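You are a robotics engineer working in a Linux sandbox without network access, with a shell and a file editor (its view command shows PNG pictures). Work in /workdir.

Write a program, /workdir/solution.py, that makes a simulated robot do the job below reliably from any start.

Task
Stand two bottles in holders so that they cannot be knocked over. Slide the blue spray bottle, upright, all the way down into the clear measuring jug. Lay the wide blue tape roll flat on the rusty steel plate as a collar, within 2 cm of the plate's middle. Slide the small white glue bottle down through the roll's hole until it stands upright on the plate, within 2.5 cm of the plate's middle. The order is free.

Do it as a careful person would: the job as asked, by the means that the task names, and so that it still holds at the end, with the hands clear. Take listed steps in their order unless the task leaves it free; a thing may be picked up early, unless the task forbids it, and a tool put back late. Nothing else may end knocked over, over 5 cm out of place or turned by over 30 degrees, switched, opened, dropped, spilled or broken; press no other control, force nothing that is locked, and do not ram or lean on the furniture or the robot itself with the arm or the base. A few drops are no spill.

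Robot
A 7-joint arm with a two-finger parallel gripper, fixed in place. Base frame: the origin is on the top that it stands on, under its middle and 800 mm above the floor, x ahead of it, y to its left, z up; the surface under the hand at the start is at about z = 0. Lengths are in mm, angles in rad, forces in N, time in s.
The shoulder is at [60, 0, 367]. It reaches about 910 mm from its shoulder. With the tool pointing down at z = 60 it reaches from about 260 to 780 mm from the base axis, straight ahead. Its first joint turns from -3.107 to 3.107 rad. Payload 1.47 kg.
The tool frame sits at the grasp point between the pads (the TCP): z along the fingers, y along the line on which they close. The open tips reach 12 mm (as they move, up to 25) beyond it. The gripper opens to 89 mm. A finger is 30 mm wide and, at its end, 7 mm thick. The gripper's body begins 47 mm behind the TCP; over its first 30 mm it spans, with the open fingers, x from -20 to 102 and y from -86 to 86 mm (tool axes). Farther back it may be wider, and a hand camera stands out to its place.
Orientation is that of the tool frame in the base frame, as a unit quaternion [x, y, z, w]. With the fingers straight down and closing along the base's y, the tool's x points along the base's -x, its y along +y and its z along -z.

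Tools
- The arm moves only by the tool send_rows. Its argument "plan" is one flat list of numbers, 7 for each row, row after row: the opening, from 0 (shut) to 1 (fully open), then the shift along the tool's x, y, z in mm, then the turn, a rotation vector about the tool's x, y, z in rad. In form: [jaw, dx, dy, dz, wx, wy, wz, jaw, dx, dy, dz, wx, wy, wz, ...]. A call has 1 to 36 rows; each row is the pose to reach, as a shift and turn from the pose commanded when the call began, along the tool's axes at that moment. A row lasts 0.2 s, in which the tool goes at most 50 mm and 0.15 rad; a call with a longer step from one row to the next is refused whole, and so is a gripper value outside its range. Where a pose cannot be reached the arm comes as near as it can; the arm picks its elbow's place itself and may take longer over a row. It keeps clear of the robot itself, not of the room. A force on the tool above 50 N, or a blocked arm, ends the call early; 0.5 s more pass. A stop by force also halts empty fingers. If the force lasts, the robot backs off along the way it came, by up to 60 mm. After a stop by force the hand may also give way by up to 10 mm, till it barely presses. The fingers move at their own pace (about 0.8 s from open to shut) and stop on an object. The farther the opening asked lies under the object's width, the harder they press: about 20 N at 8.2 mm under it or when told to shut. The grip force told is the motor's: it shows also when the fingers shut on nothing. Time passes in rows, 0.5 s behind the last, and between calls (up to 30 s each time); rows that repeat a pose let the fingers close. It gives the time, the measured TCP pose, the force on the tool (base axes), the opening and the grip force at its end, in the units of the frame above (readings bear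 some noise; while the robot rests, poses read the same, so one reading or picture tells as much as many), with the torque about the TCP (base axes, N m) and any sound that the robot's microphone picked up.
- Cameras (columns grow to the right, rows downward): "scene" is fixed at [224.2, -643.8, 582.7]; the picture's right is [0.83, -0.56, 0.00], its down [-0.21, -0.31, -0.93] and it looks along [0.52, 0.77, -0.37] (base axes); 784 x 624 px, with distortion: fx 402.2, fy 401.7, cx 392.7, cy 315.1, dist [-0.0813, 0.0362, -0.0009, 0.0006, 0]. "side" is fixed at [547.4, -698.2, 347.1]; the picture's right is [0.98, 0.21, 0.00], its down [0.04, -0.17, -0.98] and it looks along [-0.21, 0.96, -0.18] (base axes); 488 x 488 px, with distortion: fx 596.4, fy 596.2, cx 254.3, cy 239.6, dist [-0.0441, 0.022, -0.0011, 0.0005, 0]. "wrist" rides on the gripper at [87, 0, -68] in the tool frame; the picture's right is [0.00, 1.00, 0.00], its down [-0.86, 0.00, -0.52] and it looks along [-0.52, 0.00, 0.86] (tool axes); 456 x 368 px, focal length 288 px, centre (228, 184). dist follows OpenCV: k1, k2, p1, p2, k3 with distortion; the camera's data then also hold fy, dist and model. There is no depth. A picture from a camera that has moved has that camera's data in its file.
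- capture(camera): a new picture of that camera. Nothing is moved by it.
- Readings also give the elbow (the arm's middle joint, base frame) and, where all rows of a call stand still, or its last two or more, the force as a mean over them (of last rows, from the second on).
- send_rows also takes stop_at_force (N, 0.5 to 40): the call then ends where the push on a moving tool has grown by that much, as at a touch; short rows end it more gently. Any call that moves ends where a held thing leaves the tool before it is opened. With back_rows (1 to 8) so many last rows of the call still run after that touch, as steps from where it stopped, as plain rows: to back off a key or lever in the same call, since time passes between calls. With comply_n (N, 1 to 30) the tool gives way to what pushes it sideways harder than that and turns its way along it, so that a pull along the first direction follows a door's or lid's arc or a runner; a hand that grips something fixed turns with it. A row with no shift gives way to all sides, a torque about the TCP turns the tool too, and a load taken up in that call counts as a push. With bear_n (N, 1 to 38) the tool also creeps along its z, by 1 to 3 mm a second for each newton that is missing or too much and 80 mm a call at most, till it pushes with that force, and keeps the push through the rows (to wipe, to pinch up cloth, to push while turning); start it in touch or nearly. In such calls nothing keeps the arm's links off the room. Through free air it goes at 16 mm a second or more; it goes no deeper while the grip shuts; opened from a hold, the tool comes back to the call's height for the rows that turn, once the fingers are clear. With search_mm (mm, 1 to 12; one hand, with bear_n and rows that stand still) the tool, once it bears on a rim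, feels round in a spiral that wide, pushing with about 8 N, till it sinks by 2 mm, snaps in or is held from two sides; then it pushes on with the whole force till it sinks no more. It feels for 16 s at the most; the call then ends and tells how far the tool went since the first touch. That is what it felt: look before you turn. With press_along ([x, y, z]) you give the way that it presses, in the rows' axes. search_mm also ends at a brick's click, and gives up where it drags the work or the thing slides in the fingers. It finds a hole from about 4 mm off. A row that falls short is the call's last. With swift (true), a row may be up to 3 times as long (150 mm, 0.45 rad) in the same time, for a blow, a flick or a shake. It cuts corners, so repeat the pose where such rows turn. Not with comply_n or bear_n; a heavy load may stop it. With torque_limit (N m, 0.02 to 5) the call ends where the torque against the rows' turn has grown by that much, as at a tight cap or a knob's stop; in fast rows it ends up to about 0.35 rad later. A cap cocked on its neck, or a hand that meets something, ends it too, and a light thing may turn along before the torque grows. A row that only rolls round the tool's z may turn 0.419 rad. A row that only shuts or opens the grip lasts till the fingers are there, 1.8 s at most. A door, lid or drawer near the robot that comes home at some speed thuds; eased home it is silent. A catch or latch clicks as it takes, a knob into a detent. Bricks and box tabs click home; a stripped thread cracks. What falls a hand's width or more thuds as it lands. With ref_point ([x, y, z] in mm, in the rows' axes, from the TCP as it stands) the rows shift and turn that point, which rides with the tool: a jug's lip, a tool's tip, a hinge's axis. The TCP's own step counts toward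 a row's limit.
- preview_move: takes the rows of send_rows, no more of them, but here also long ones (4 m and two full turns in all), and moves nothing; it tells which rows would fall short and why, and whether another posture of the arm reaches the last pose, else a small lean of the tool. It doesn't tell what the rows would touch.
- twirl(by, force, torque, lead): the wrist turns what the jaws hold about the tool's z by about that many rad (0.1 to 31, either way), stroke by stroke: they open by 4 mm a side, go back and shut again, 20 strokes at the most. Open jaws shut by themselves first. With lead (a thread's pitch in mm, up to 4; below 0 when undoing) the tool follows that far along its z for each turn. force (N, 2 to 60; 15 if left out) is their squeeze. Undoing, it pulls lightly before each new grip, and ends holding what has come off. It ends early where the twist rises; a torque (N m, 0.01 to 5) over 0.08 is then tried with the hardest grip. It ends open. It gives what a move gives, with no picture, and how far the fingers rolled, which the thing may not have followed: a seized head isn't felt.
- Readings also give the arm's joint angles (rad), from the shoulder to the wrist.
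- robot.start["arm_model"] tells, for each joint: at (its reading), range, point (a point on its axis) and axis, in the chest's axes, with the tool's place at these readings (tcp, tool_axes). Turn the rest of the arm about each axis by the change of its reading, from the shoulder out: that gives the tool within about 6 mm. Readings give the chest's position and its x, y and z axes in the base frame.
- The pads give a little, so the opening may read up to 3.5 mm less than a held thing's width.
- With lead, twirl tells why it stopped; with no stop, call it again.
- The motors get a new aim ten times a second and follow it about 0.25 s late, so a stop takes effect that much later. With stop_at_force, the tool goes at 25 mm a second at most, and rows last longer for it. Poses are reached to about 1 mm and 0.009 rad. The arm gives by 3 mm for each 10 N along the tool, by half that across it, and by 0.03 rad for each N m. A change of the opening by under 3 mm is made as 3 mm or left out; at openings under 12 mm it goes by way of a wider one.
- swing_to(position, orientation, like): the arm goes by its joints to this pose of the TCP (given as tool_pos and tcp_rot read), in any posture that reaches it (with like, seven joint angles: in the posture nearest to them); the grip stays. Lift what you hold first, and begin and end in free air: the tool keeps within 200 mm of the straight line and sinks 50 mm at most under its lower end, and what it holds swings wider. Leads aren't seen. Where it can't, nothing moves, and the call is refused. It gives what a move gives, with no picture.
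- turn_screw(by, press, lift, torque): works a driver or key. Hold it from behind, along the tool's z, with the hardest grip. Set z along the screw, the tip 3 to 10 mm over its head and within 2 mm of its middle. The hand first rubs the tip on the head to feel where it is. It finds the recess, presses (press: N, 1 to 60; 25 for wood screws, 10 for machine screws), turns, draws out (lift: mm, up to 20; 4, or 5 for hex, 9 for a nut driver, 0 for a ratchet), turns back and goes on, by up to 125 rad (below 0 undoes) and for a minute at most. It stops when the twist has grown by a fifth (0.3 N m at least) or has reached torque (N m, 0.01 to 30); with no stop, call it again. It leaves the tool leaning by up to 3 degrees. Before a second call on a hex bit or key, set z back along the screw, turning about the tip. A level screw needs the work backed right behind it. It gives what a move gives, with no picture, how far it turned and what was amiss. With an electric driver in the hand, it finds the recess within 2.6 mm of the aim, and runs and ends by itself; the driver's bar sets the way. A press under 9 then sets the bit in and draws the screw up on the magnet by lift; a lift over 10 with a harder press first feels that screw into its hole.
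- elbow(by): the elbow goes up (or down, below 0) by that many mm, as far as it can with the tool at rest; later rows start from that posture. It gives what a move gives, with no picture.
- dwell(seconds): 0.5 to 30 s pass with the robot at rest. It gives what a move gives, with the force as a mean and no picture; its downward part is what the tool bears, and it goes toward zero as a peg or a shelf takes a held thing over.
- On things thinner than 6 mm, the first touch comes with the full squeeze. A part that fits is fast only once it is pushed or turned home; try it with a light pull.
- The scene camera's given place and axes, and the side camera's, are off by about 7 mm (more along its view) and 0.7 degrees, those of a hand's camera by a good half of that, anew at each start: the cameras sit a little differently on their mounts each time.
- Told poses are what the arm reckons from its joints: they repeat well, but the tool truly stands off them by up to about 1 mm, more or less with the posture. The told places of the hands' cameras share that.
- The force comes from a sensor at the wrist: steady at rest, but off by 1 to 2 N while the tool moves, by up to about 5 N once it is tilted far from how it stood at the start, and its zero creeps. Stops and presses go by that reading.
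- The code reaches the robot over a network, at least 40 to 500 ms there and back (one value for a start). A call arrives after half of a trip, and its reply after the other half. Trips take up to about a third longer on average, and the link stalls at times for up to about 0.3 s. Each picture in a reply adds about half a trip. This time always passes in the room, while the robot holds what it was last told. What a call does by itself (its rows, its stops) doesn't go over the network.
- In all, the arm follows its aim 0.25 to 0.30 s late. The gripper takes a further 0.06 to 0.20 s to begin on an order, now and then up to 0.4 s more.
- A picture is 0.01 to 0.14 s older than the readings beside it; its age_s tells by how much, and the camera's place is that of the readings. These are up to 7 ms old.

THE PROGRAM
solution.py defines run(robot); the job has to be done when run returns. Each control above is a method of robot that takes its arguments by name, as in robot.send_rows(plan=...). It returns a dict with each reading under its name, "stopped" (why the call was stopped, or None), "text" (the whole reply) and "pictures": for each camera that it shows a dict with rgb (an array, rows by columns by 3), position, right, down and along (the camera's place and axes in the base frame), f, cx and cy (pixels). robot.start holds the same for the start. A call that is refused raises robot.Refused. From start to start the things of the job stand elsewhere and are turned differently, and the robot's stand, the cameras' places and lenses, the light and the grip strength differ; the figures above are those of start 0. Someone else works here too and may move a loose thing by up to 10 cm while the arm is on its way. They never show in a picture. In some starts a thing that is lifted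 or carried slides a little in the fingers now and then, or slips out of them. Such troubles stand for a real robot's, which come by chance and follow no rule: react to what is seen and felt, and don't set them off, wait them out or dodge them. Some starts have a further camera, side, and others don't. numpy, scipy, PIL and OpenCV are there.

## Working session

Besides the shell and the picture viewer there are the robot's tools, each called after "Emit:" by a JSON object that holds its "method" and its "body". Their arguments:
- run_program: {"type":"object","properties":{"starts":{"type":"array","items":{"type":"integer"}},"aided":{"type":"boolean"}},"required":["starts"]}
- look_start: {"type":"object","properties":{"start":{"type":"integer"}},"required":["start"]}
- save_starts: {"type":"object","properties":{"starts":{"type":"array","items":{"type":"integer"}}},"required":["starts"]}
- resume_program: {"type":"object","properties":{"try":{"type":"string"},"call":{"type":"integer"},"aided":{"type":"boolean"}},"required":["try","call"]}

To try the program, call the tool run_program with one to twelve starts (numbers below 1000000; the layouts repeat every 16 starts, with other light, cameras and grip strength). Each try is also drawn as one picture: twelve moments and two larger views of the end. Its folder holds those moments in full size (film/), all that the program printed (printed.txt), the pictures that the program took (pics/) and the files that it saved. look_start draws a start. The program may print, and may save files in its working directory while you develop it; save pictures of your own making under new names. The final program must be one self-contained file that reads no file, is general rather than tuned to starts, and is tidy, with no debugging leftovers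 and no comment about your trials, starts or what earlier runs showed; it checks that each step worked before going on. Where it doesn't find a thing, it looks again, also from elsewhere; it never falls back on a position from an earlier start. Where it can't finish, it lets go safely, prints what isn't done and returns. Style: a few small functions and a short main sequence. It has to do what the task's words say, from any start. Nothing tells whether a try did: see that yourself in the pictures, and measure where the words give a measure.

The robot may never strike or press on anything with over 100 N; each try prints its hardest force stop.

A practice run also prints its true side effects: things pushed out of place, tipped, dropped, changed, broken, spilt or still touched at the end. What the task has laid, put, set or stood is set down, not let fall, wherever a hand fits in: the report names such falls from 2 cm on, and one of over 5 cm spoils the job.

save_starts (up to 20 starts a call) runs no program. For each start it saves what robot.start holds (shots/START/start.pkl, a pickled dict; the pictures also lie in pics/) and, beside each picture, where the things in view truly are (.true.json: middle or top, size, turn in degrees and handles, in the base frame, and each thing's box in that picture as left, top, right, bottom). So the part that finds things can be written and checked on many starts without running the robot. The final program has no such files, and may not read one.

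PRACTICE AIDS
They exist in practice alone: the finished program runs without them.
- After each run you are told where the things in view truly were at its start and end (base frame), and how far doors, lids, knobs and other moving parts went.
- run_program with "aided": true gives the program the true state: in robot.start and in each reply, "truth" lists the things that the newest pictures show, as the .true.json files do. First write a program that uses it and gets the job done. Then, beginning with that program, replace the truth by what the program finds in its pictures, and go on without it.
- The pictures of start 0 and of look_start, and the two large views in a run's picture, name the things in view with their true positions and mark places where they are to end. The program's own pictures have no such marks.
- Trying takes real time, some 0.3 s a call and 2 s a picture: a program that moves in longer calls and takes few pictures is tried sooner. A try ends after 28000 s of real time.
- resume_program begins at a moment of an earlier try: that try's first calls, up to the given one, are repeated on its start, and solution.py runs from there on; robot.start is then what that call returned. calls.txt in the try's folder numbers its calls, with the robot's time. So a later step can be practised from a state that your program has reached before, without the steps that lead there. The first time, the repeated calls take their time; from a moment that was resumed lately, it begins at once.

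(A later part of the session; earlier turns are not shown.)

Emit:
{"method": "run_program", "body": {"starts": [2016,3121,4210,5315,6404,7509,8614,9719,10824,11929,13034,14139]}}

```text
start 2016: the program ran to its end; ended at 311 s after 199 calls; force stops 0; side effects: none; picture: runs/021_start2016/film.png
truly, at the start (base frame, mm): spray bottle middle [315.0, 193.0, 112.0], turned 27.0 degrees; measuring jug middle [614.0, 112.0, 73.0], turned -85.0 degrees; masking tape middle [486.0, 291.0, 13.0], turned -53.0 degrees; steel plate middle [542.0, 542.0, 6.0], turned -170.0 degrees; glue bottle middle [443.0, 392.0, 62.0], turned 155.0 degrees; spray bottle trigger middle [287.0, 179.0, 180.0], turned to -0.0 degrees (shut 0.0, open 20.0); lot card middle [385.0, 39.0, 1.0], turned -118.0 degrees; pail handle middle [776.0, 524.0, 223.0], turned to -0.0 degrees (shut 0.0, open 237.0); rubber stamp middle [453.0, -71.0, 39.0], turned -157.0 degrees
truly, at the end (base frame, mm): spray bottle middle [603.0, 124.0, 116.0], turned 13.0 degrees; measuring jug middle [614.0, 112.0, 73.0], turned -85.0 degrees; masking tape middle [542.0, 544.0, 25.0], turned -29.0 degrees; steel plate middle [542.0, 542.0, 6.0], turned -170.0 degrees; glue bottle middle [539.0, 543.0, 74.0], turned 129.0 degrees; spray bottle trigger middle [573.0, 118.0, 184.0], turned to -0.0 degrees (shut 0.0, open 20.0); lot card middle [385.0, 39.0, 1.0], turned -118.0 degrees; rubber stamp middle [453.0, -71.0, 39.0], turned -157.0 degrees; pail handle middle [776.0, 524.0, 223.0], turned to -0.0 degrees (shut 0.0, open 237.0)
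truly, parts that move: spray bottle trigger turns from 0 (shut) to 20 (open) degrees: -0 at the start, -0 to -0 on the way, -0 at the end; pail handle turns from 0 (shut) to 237 (open) degrees: -0 at the start, -0 to -0 on the way, -0 at the end
glue: it slipped out of the fingers
Done.

start 3121: the program ran to its end; ended at 339 s after 181 calls; force stops 0; side effects: none; picture: runs/021_start3121/film.png
truly, at the start (base frame, mm): spray bottle middle [246.0, 149.0, 112.0], turned -9.0 degrees; measuring jug middle [648.0, 34.0, 73.0], turned -79.0 degrees; masking tape middle [821.0, 203.0, 13.0], turned 11.0 degrees; steel plate middle [596.0, 441.0, 6.0], turned 113.0 degrees; glue bottle middle [327.0, 233.0, 62.0], turned -125.0 degrees; spray bottle trigger middle [216.0, 154.0, 180.0], turned to -0.0 degrees (shut 0.0, open 20.0); lot card middle [385.0, 39.0, 1.0], turned -118.0 degrees; rubber stamp middle [453.0, -71.0, 39.0], turned -157.0 degrees; tape measure middle [530.0, -177.0, 33.0], turned -115.0 degrees; ink pad middle [297.0, -113.0, 8.0], turned -135.0 degrees; pail handle middle [776.0, 524.0, 223.0], turned to -0.0 degrees (shut 0.0, open 237.0); bolt middle [385.0, -187.0, 9.0], turned -130.0 degrees
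truly, at the end (base frame, mm): spray bottle middle [636.0, 47.0, 116.0], turned 5.0 degrees; measuring jug middle [648.0, 34.0, 73.0], turned -79.0 degrees; masking tape middle [597.0, 442.0, 25.0], turned 11.0 degrees; steel plate middle [596.0, 441.0, 6.0], turned 113.0 degrees; glue bottle middle [597.0, 443.0, 74.0], turned -137.0 degrees; spray bottle trigger middle [606.0, 44.0, 184.0], turned to -0.0 degrees (shut 0.0, open 20.0); rubber stamp middle [453.0, -71.0, 39.0], turned -157.0 degrees; lot card middle [385.0, 39.0, 1.0], turned -118.0 degrees; tape measure middle [530.0, -177.0, 33.0], turned -115.0 degrees
truly, parts that move: spray bottle trigger turns from 0 (shut) to 20 (open) degrees: -0 at the start, -0 to -0 on the way, -0 at the end; pail handle turns from 0 (shut) to 237 (open) degrees: -0 at the start, -0 to -0 on the way, -0 at the end; front green latch turns from 0 (shut) to 180 (open) degrees: -0 at the start, -0 to -0 on the way, -0 at the end
Done.

start 4210: the program ran to its end; ended at 330 s after 192 calls; force stops 0; side effects: none; picture: runs/021_start4210/film.png
truly, at the start (base frame, mm): spray bottle middle [286.0, 246.0, 112.0], turned 28.0 degrees; measuring jug middle [739.0, 176.0, 73.0], turned -109.0 degrees; masking tape middle [493.0, 255.0, 13.0], turned -137.0 degrees; steel plate middle [603.0, 398.0, 6.0], turned -18.0 degrees; glue bottle middle [400.0, 429.0, 62.0], turned 72.0 degrees; spray bottle trigger middle [259.0, 231.0, 180.0], turned to -0.0 degrees (shut 0.0, open 20.0); lot card middle [350.0, 4.0, 1.0], turned -118.0 degrees
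truly, at the end (base frame, mm): spray bottle middle [736.0, 188.0, 116.0], turned 16.0 degrees; measuring jug middle [739.0, 176.0, 73.0], turned -109.0 degrees; masking tape middle [603.0, 397.0, 25.0], turned -44.0 degrees; steel plate middle [603.0, 398.0, 6.0], turned -18.0 degrees; glue bottle middle [602.0, 397.0, 74.0], turned 16.0 degrees; spray bottle trigger middle [707.0, 179.0, 184.0], turned to -0.0 degrees (shut 0.0, open 20.0); pail handle middle [740.0, 488.0, 223.0], turned to -0.0 degrees (shut 0.0, open 237.0); rubber stamp middle [417.0, -106.0, 39.0], turned -157.0 degrees
truly, parts that move: spray bottle trigger turns from 0 (shut) to 20 (open) degrees: -0 at the start, -0 to -0 on the way, -0 at the end; pail handle turns from 0 (shut) to 237 (open) degrees: -0 at the start, -0 to -0 on the way, -0 at the end
tape: it slipped out of the fingers
Done.

start 5315: the program ran to its end; ended at 345 s after 219 calls; force stops 0; side effects: none; picture: runs/021_start5315/film.png
truly, at the start (base frame, mm): spray bottle middle [272.0, 137.0, 112.0], turned -72.0 degrees; measuring jug middle [434.0, 91.0, 73.0], turned -139.0 degrees; masking tape middle [799.0, 188.0, 13.0], turned 166.0 degrees; steel plate middle [474.0, 356.0, 6.0], turned -144.0 degrees; glue bottle middle [385.0, 422.0, 62.0], turned 40.0 degrees; spray bottle trigger middle [262.0, 166.0, 180.0], turned to -0.0 degrees (shut 0.0, open 20.0); lot card middle [315.0, -32.0, 1.0], turned -118.0 degrees; rubber stamp middle [382.0, -141.0, 39.0], turned -157.0 degrees; pail handle middle [705.0, 453.0, 223.0], turned to -0.0 degrees (shut 0.0, open 237.0)
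truly, at the end (base frame, mm): spray bottle middle [450.0, 101.0, 116.0], turned -165.0 degrees; measuring jug middle [434.0, 91.0, 73.0], turned -139.0 degrees; masking tape middle [475.0, 356.0, 25.0], turned 133.0 degrees; steel plate middle [474.0, 356.0, 6.0], turned -144.0 degrees; glue bottle middle [474.0, 358.0, 74.0], turned 87.0 degrees; spray bottle trigger middle [480.0, 109.0, 184.0], turned to -0.0 degrees (shut 0.0, open 20.0); rubber stamp middle [382.0, -141.0, 39.0], turned -157.0 degrees; lot card middle [315.0, -32.0, 1.0], turned -118.0 degrees; tape measure middle [459.0, -247.0, 33.0], turned -115.0 degrees
truly, parts that move: spray bottle trigger turns from 0 (shut) to 20 (open) degrees: -0 at the start, -0 to -0 on the way, -0 at the end; pail handle turns from 0 (shut) to 237 (open) degrees: -0 at the start, -0 to -0 on the way, -0 at the end; front green latch turns from 0 (shut) to 180 (open) degrees: -0 at the start, -0 to -0 on the way, -0 at the end
spray: it slipped out of the fingers
tape: it slipped out of the fingers
Done.

start 6404: the program ran to its end; ended at 320 s after 177 calls; force stops 0; side effects: none; picture: runs/021_start6404/film.png
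truly, at the start (base frame, mm): spray bottle middle [218.0, 179.0, 112.0], turned -152.0 degrees; measuring jug middle [675.0, 99.0, 73.0], turned -70.0 degrees; masking tape middle [808.0, 361.0, 13.0], turned -7.0 degrees; steel plate middle [649.0, 573.0, 6.0], turned -46.0 degrees; glue bottle middle [469.0, 564.0, 62.0], turned 140.0 degrees; spray bottle trigger middle [245.0, 194.0, 180.0], turned to -0.0 degrees (shut 0.0, open 20.0); lot card middle [385.0, 110.0, 1.0], turned -118.0 degrees; rubber stamp middle [453.0, 0.0, 39.0], turned -157.0 degrees; ink pad middle [297.0, -42.0, 8.0], turned -135.0 degrees; bolt middle [385.0, -117.0, 9.0], turned -130.0 degrees; tape measure middle [530.0, -106.0, 33.0], turned -115.0 degrees; motorcycle battery middle [417.0, -205.0, 61.0], turned -135.0 degrees; bolt middle [301.0, -187.0, 9.0], turned -165.0 degrees
truly, at the end (base frame, mm): spray bottle middle [675.0, 115.0, 116.0], turned -169.0 degrees; measuring jug middle [675.0, 99.0, 73.0], turned -70.0 degrees; masking tape middle [649.0, 573.0, 25.0], turned 9.0 degrees; steel plate middle [649.0, 573.0, 6.0], turned -46.0 degrees; glue bottle middle [646.0, 573.0, 74.0], turned 50.0 degrees; spray bottle trigger middle [705.0, 121.0, 184.0], turned to -0.0 degrees (shut 0.0, open 20.0); tape measure middle [530.0, -106.0, 33.0], turned -115.0 degrees; rubber stamp middle [453.0, 0.0, 39.0], turned -157.0 degrees; yellow charging connector middle [614.0, -204.0, 17.0], turned -135.0 degrees; lot card middle [385.0, 110.0, 1.0], turned -118.0 degrees; motorcycle battery middle [417.0, -205.0, 61.0], turned -135.0 degrees; bolt middle [385.0, -117.0, 9.0], turned -130.0 degrees; steel parts dish middle [884.0, -134.0, 21.0], turned -135.0 degrees
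truly, parts that move: spray bottle trigger turns from 0 (shut) to 20 (open) degrees: -0 at the start, -0 to -0 on the way, -0 at the end; pail handle turns from 0 (shut) to 237 (open) degrees: -0 at the start, -0 to -0 on the way, -0 at the end; front green latch turns from 0 (shut) to 180 (open) degrees: -0 at the start, -0 to -0 on the way, -0 at the end
Done.

start 7509: the program ran to its end; ended at 343 s after 177 calls; force stops 0; side effects: none; picture: runs/021_start7509/film.png
truly, at the start (base frame, mm): spray bottle middle [268.0, 2.0, 112.0], turned 123.0 degrees; measuring jug middle [585.0, -477.0, 73.0], turned 14.0 degrees; masking tape middle [549.0, -293.0, 13.0], turned 41.0 degrees; steel plate middle [744.0, 45.0, 6.0], turned -78.0 degrees; glue bottle middle [564.0, -81.0, 62.0], turned 0.0 degrees; spray bottle trigger middle [284.0, -24.0, 180.0], turned to -0.0 degrees (shut 0.0, open 20.0)
truly, at the end (base frame, mm): spray bottle middle [563.0, -474.0, 116.0], turned -43.0 degrees; measuring jug middle [585.0, -477.0, 73.0], turned 14.0 degrees; masking tape middle [742.0, 43.0, 25.0], turned 75.0 degrees; steel plate middle [744.0, 45.0, 6.0], turned -78.0 degrees; glue bottle middle [741.0, 43.0, 74.0], turned 83.0 degrees; spray bottle trigger middle [541.0, -453.0, 184.0], turned to -0.0 degrees (shut 0.0, open 20.0); pail handle middle [919.0, -129.0, 223.0], turned to -0.0 degrees (shut 0.0, open 237.0); rubber stamp middle [270.0, -320.0, 39.0], turned 158.0 degrees; perforated steel strip middle [1009.0, -253.0, 227.0], turned 178.0 degrees
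truly, parts that move: spray bottle trigger turns from 0 (shut) to 20 (open) degrees: -0 at the start, -0 to -0 on the way, -0 at the end; pail handle turns from 0 (shut) to 237 (open) degrees: -0 at the start, -0 to -0 on the way, -0 at the end
Done.

start 8614: the program ran to its end; ended at 294 s after 177 calls; force stops 0; side effects: none; picture: runs/021_start8614/film.png
truly, at the start (base frame, mm): spray bottle middle [496.0, 352.0, 112.0], turned 71.0 degrees; measuring jug middle [235.0, 152.0, 73.0], turned -133.0 degrees; masking tape middle [249.0, -57.0, 13.0], turned 106.0 degrees; steel plate middle [539.0, 198.0, 6.0], turned -131.0 degrees; glue bottle middle [233.0, 333.0, 62.0], turned -156.0 degrees; spray bottle trigger middle [486.0, 323.0, 180.0], turned to -0.0 degrees (shut 0.0, open 20.0); pail handle middle [524.0, 2.0, 223.0], turned to -0.0 degrees (shut 0.0, open 237.0); lot card middle [39.0, 392.0, 1.0], turned 152.0 degrees; rubber stamp middle [-71.0, 325.0, 39.0], turned 113.0 degrees
truly, at the end (base frame, mm): spray bottle middle [239.0, 159.0, 116.0], turned 41.0 degrees; measuring jug middle [235.0, 152.0, 73.0], turned -133.0 degrees; masking tape middle [539.0, 198.0, 25.0], turned 116.0 degrees; steel plate middle [539.0, 198.0, 6.0], turned -131.0 degrees; glue bottle middle [540.0, 197.0, 74.0], turned 163.0 degrees; spray bottle trigger middle [216.0, 139.0, 184.0], turned to -0.0 degrees (shut 0.0, open 20.0); pail handle middle [524.0, 2.0, 223.0], turned to -0.0 degrees (shut 0.0, open 237.0); perforated steel strip middle [500.0, -149.0, 227.0], turned 133.0 degrees
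truly, parts that move: spray bottle trigger turns from 0 (shut) to 20 (open) degrees: -0 at the start, -0 to -0 on the way, -0 at the end; pail handle turns from 0 (shut) to 237 (open) degrees: -0 at the start, -0 to -0 on the way, -0 at the end; front green latch turns from 0 (shut) to 180 (open) degrees: -0 at the start, -0 to -0 on the way, -0 at the end
Done.

start 9719: the program ran to its end; ended at 358 s after 175 calls; force stops 0; side effects: none; picture: runs/021_start9719/film.png
truly, at the start (base frame, mm): spray bottle middle [351.0, 308.0, 112.0], turned -155.0 degrees; measuring jug middle [620.0, 41.0, 73.0], turned 133.0 degrees; masking tape middle [672.0, 321.0, 13.0], turned -1.0 degrees; steel plate middle [588.0, 648.0, 6.0], turned 41.0 degrees; glue bottle middle [336.0, 467.0, 62.0], turned 42.0 degrees; rubber stamp middle [488.0, -35.0, 39.0], turned -157.0 degrees; bolt middle [421.0, -152.0, 9.0], turned -130.0 degrees; ink pad middle [332.0, -78.0, 8.0], turned -135.0 degrees; motorcycle battery middle [453.0, -240.0, 61.0], turned -135.0 degrees; tape measure middle [566.0, -141.0, 33.0], turned -115.0 degrees; lot card middle [421.0, 74.0, 1.0], turned -118.0 degrees; bolt middle [336.0, -223.0, 9.0], turned -165.0 degrees; spray bottle trigger middle [379.0, 321.0, 180.0], turned to -0.0 degrees (shut 0.0, open 20.0); yellow charging connector middle [649.0, -239.0, 17.0], turned -135.0 degrees
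truly, at the end (base frame, mm): spray bottle middle [639.0, 29.0, 116.0], turned -177.0 degrees; measuring jug middle [620.0, 41.0, 73.0], turned 133.0 degrees; masking tape middle [590.0, 648.0, 25.0], turned -18.0 degrees; steel plate middle [588.0, 648.0, 6.0], turned 41.0 degrees; glue bottle middle [590.0, 653.0, 74.0], turned 164.0 degrees; spray bottle trigger middle [669.0, 31.0, 184.0], turned to -0.0 degrees (shut 0.0, open 20.0); rubber stamp middle [488.0, -35.0, 39.0], turned -157.0 degrees; lot card middle [421.0, 74.0, 1.0], turned -118.0 degrees; tape measure middle [566.0, -141.0, 33.0], turned -115.0 degrees; bolt middle [421.0, -152.0, 9.0], turned -130.0 degrees; ink pad middle [332.0, -78.0, 8.0], turned -135.0 degrees; motorcycle battery middle [453.0, -240.0, 61.0], turned -135.0 degrees
truly, parts that move: spray bottle trigger turns from 0 (shut) to 20 (open) degrees: -0 at the start, -0 to -0 on the way, -0 at the end; pail handle turns from 0 (shut) to 237 (open) degrees: -0 at the start, -0 to -0 on the way, -0 at the end
Done.

start 10824: the program ran to its end; ended at 365 s after 193 calls; force stops 0; side effects: none; picture: runs/021_start10824/film.png
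truly, at the start (base frame, mm): spray bottle middle [406.0, 484.0, 112.0], turned -64.0 degrees; measuring jug middle [236.0, 241.0, 73.0], turned 60.0 degrees; masking tape middle [466.0, 179.0, 13.0], turned -15.0 degrees; steel plate middle [734.0, 115.0, 6.0], turned 125.0 degrees; glue bottle middle [412.0, 352.0, 62.0], turned 169.0 degrees; spray bottle trigger middle [393.0, 512.0, 180.0], turned to -0.0 degrees (shut 0.0, open 20.0); lot card middle [39.0, 392.0, 1.0], turned 152.0 degrees; rubber stamp middle [-71.0, 325.0, 39.0], turned 113.0 degrees; ink pad middle [-113.0, 481.0, 8.0], turned 135.0 degrees
truly, at the end (base frame, mm): spray bottle middle [234.0, 236.0, 116.0], turned -127.0 degrees; measuring jug middle [236.0, 241.0, 73.0], turned 60.0 degrees; masking tape middle [736.0, 116.0, 25.0], turned 50.0 degrees; steel plate middle [734.0, 115.0, 6.0], turned 125.0 degrees; glue bottle middle [735.0, 116.0, 74.0], turned 173.0 degrees; spray bottle trigger middle [253.0, 261.0, 184.0], turned to -0.0 degrees (shut 0.0, open 20.0); pail handle middle [524.0, 2.0, 223.0], turned to -0.0 degrees (shut 0.0, open 237.0); lot card middle [39.0, 392.0, 1.0], turned 152.0 degrees
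truly, parts that move: spray bottle trigger turns from 0 (shut) to 20 (open) degrees: -0 at the start, -0 to -0 on the way, -0 at the end; pail handle turns from 0 (shut) to 237 (open) degrees: -0 at the start, -0 to -0 on the way, -0 at the end; front green latch turns from 0 (shut) to 180 (open) degrees: -0 at the start, -0 to -0 on the way, -0 at the end
tape: it has been moved
Done.

start 11929: the program ran to its end; ended at 341 s after 225 calls; force stops 0; side effects: none; picture: runs/021_start11929/film.png
truly, at the start (base frame, mm): spray bottle middle [217.0, 179.0, 112.0], turned -73.0 degrees; measuring jug middle [636.0, 119.0, 73.0], turned 73.0 degrees; masking tape middle [706.0, 396.0, 13.0], turned 22.0 degrees; steel plate middle [539.0, 552.0, 6.0], turned 157.0 degrees; glue bottle middle [484.0, 327.0, 62.0], turned -53.0 degrees; spray bottle trigger middle [208.0, 209.0, 180.0], turned to -0.0 degrees (shut 0.0, open 20.0); lot card middle [385.0, 39.0, 1.0], turned -118.0 degrees; rubber stamp middle [453.0, -71.0, 39.0], turned -157.0 degrees; ink pad middle [297.0, -113.0, 8.0], turned -135.0 degrees
truly, at the end (base frame, mm): spray bottle middle [638.0, 107.0, 116.0], turned -159.0 degrees; measuring jug middle [636.0, 119.0, 73.0], turned 73.0 degrees; masking tape middle [542.0, 553.0, 25.0], turned 95.0 degrees; steel plate middle [539.0, 552.0, 6.0], turned 157.0 degrees; glue bottle middle [541.0, 553.0, 74.0], turned 48.0 degrees; spray bottle trigger middle [667.0, 118.0, 184.0], turned to -0.0 degrees (shut 0.0, open 20.0); lot card middle [385.0, 39.0, 1.0], turned -118.0 degrees; rubber stamp middle [453.0, -71.0, 39.0], turned -157.0 degrees; pail handle middle [776.0, 524.0, 223.0], turned to -0.0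 degrees (shut 0.0, open 237.0); tape measure middle [530.0, -177.0, 33.0], turned -115.0 degrees
truly, parts that move: spray bottle trigger turns from 0 (shut) to 20 (open) degrees: -0 at the start, -0 to -0 on the way, -0 at the end; pail handle turns from 0 (shut) to 237 (open) degrees: -0 at the start, -0 to -0 on the way, -0 at the end
spray: it slipped out of the fingers
tape: it has been moved
Done.

start 13034: the program ran to its end; ended at 279 s after 176 calls; force stops 0; side effects: none; picture: runs/021_start13034/film.png
truly, at the start (base frame, mm): spray bottle middle [271.0, 269.0, 112.0], turned -41.0 degrees; measuring jug middle [637.0, -20.0, 73.0], turned -46.0 degrees; masking tape middle [744.0, 252.0, 13.0], turned 55.0 degrees; steel plate middle [599.0, 475.0, 6.0], turned 29.0 degrees; glue bottle middle [496.0, 325.0, 62.0], turned 79.0 degrees; tape measure middle [530.0, -177.0, 33.0], turned -115.0 degrees; rubber stamp middle [453.0, -71.0, 39.0], turned -157.0 degrees; motorcycle battery middle [417.0, -276.0, 61.0], turned -135.0 degrees; bolt middle [385.0, -187.0, 9.0], turned -130.0 degrees; yellow charging connector middle [614.0, -274.0, 17.0], turned -135.0 degrees; lot card middle [385.0, 39.0, 1.0], turned -118.0 degrees; bolt middle [301.0, -258.0, 9.0], turned -165.0 degrees; ink pad middle [297.0, -113.0, 8.0], turned -135.0 degrees; charging lead middle [688.0, -378.0, 5.0]; sanding block middle [513.0, -456.0, 15.0], turned -85.0 degrees; charger power key middle [627.0, -554.0, 115.0], slid to -0.0 (shut 0.0, open 2.0)
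truly, at the end (base frame, mm): spray bottle middle [633.0, -5.0, 116.0], turned -171.0 degrees; measuring jug middle [637.0, -20.0, 73.0], turned -46.0 degrees; masking tape middle [600.0, 473.0, 25.0], turned 46.0 degrees; steel plate middle [599.0, 475.0, 6.0], turned 29.0 degrees; glue bottle middle [602.0, 474.0, 74.0], turned 174.0 degrees; spray bottle trigger middle [664.0, 0.0, 184.0], turned to -0.0 degrees (shut 0.0, open 20.0); rubber stamp middle [453.0, -71.0, 39.0], turned -157.0 degrees; lot card middle [385.0, 39.0, 1.0], turned -118.0 degrees; tape measure middle [530.0, -177.0, 33.0], turned -115.0 degrees
truly, parts that move: charger power key slides from 0 (shut) to 2 (open) mm: -0 at the start, -0 to -0 on the way, -0 at the end; spray bottle trigger turns from 0 (shut) to 20 (open) degrees: -0 at the start, -0 to -0 on the way, -0 at the end; pail handle turns from 0 (shut) to 237 (open) degrees: -0 at the start, -0 to -0 on the way, -0 at the end; front green latch turns from 0 (shut) to 180 (open) degrees: -0 at the start, -0 to -0 on the way, -0 at the end
Done.

start 14139: the program ran to its end; ended at 333 s after 202 calls; force stops 0; side effects: none; picture: runs/021_start14139/film.png
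truly, at the start (base frame, mm): spray bottle middle [209.0, 299.0, 112.0], turned 93.0 degrees; measuring jug middle [413.0, 114.0, 73.0], turned -5.0 degrees; masking tape middle [671.0, 180.0, 13.0], turned -133.0 degrees; steel plate middle [525.0, 656.0, 6.0], turned 40.0 degrees; glue bottle middle [414.0, 315.0, 62.0], turned 1.0 degrees; spray bottle trigger middle [211.0, 269.0, 180.0], turned to -0.0 degrees (shut 0.0, open 20.0)
truly, at the end (base frame, mm): spray bottle middle [391.0, 112.0, 116.0], turned 39.0 degrees; measuring jug middle [413.0, 114.0, 73.0], turned -5.0 degrees; masking tape middle [527.0, 654.0, 25.0], turned -64.0 degrees; steel plate middle [525.0, 656.0, 6.0], turned 40.0 degrees; glue bottle middle [529.0, 652.0, 74.0], turned 135.0 degrees; spray bottle trigger middle [367.0, 92.0, 184.0], turned to -0.0 degrees (shut 0.0, open 20.0); lot card middle [244.0, -32.0, 1.0], turned -118.0 degrees; rubber stamp middle [311.0, -141.0, 39.0], turned -157.0 degrees; pail handle middle [634.0, 453.0, 223.0], turned to -0.0 degrees (shut 0.0, open 237.0)
truly, parts that move: spray bottle trigger turns from 0 (shut) to 20 (open) degrees: -0 at the start, -0 to -0 on the way, -0 at the end; pail handle turns from 0 (shut) to 237 (open) degrees: -0 at the start, -0 to -0 on the way, -0 at the end; front green latch turns from 0 (shut) to 180 (open) degrees: -0 at the start, -0 to -0 on the way, -0 at the end
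tape: it has been moved
Done.
```

```bash
cd /workdir && echo "slips: $(cat runs/019_*/printed.txt runs/02[01]_*/printed.txt | grep -c slipped) in $(grep -l slipped runs/019_*/printed.txt runs/02[01]_*/printed.txt | wc -l) tries"; echo "moved: $(grep -l 'been moved' runs/019_*/printed.txt runs/02[01]_*/printed.txt | wc -l) tries"; cat runs/019_*/printed.txt runs/02[01]_*/printed.txt | sort | uniq -c; cmp solution.py runs/021_start14139/solution.py && echo unchanged; grep -n "open(\|truth\|pickle\|import" solution.py
```

```text
slips: 14 in 10 tries
moved: 6 tries
     28 Done.
      4 glue: it slipped out of the fingers
      6 spray: it slipped out of the fingers
      6 tape: it has been moved
      4 tape: it slipped out of the fingers
unchanged
7:from collections import namedtuple
9:import cv2
10:import numpy as np
11:from scipy.optimize import least_squares
12:from scipy.spatial.transform import Rotation as Rot
```

View /workdir/runs/021_start5315/film.png

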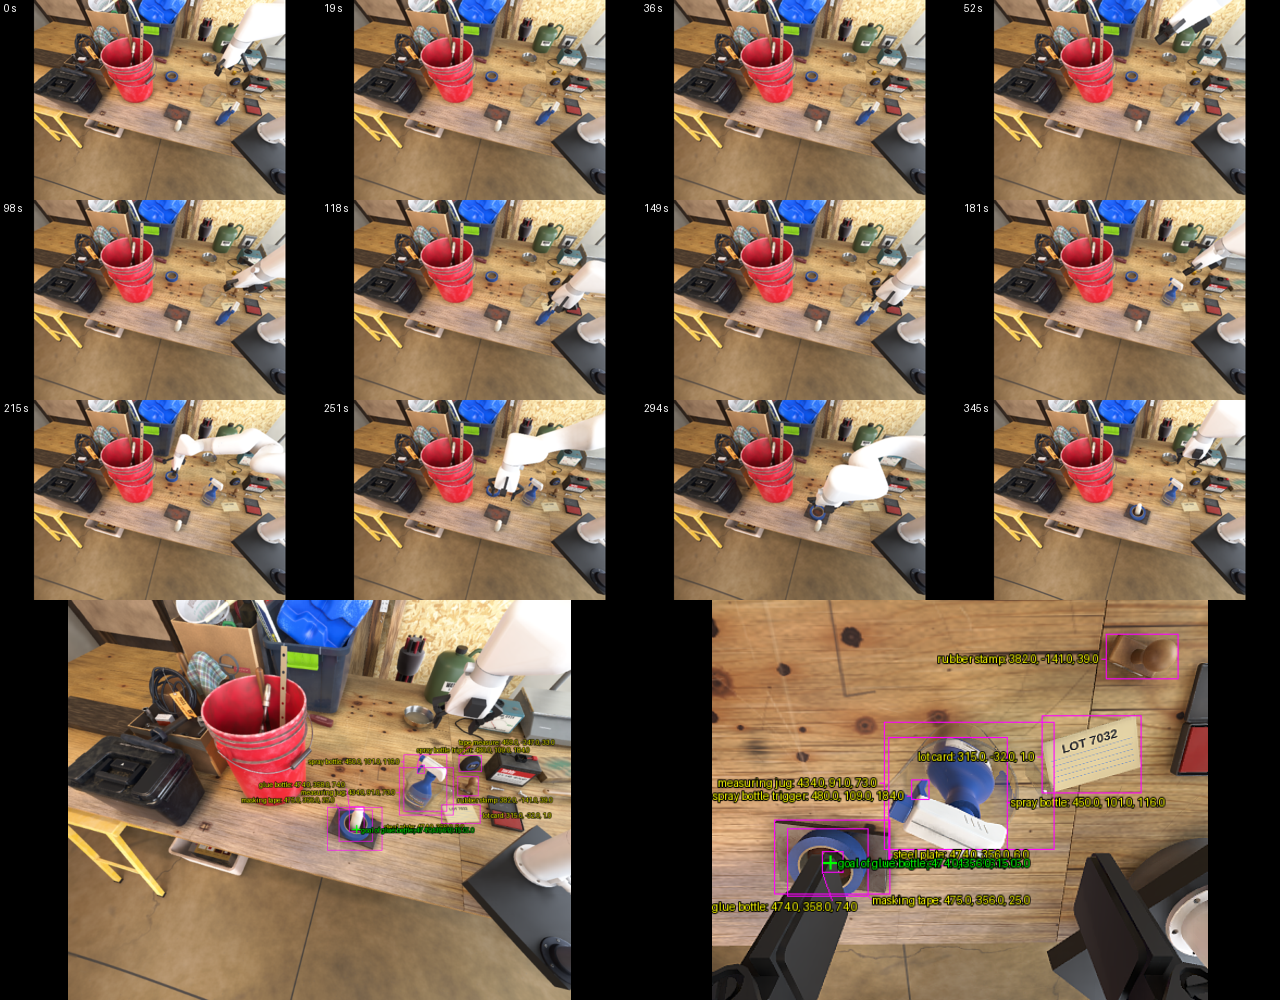

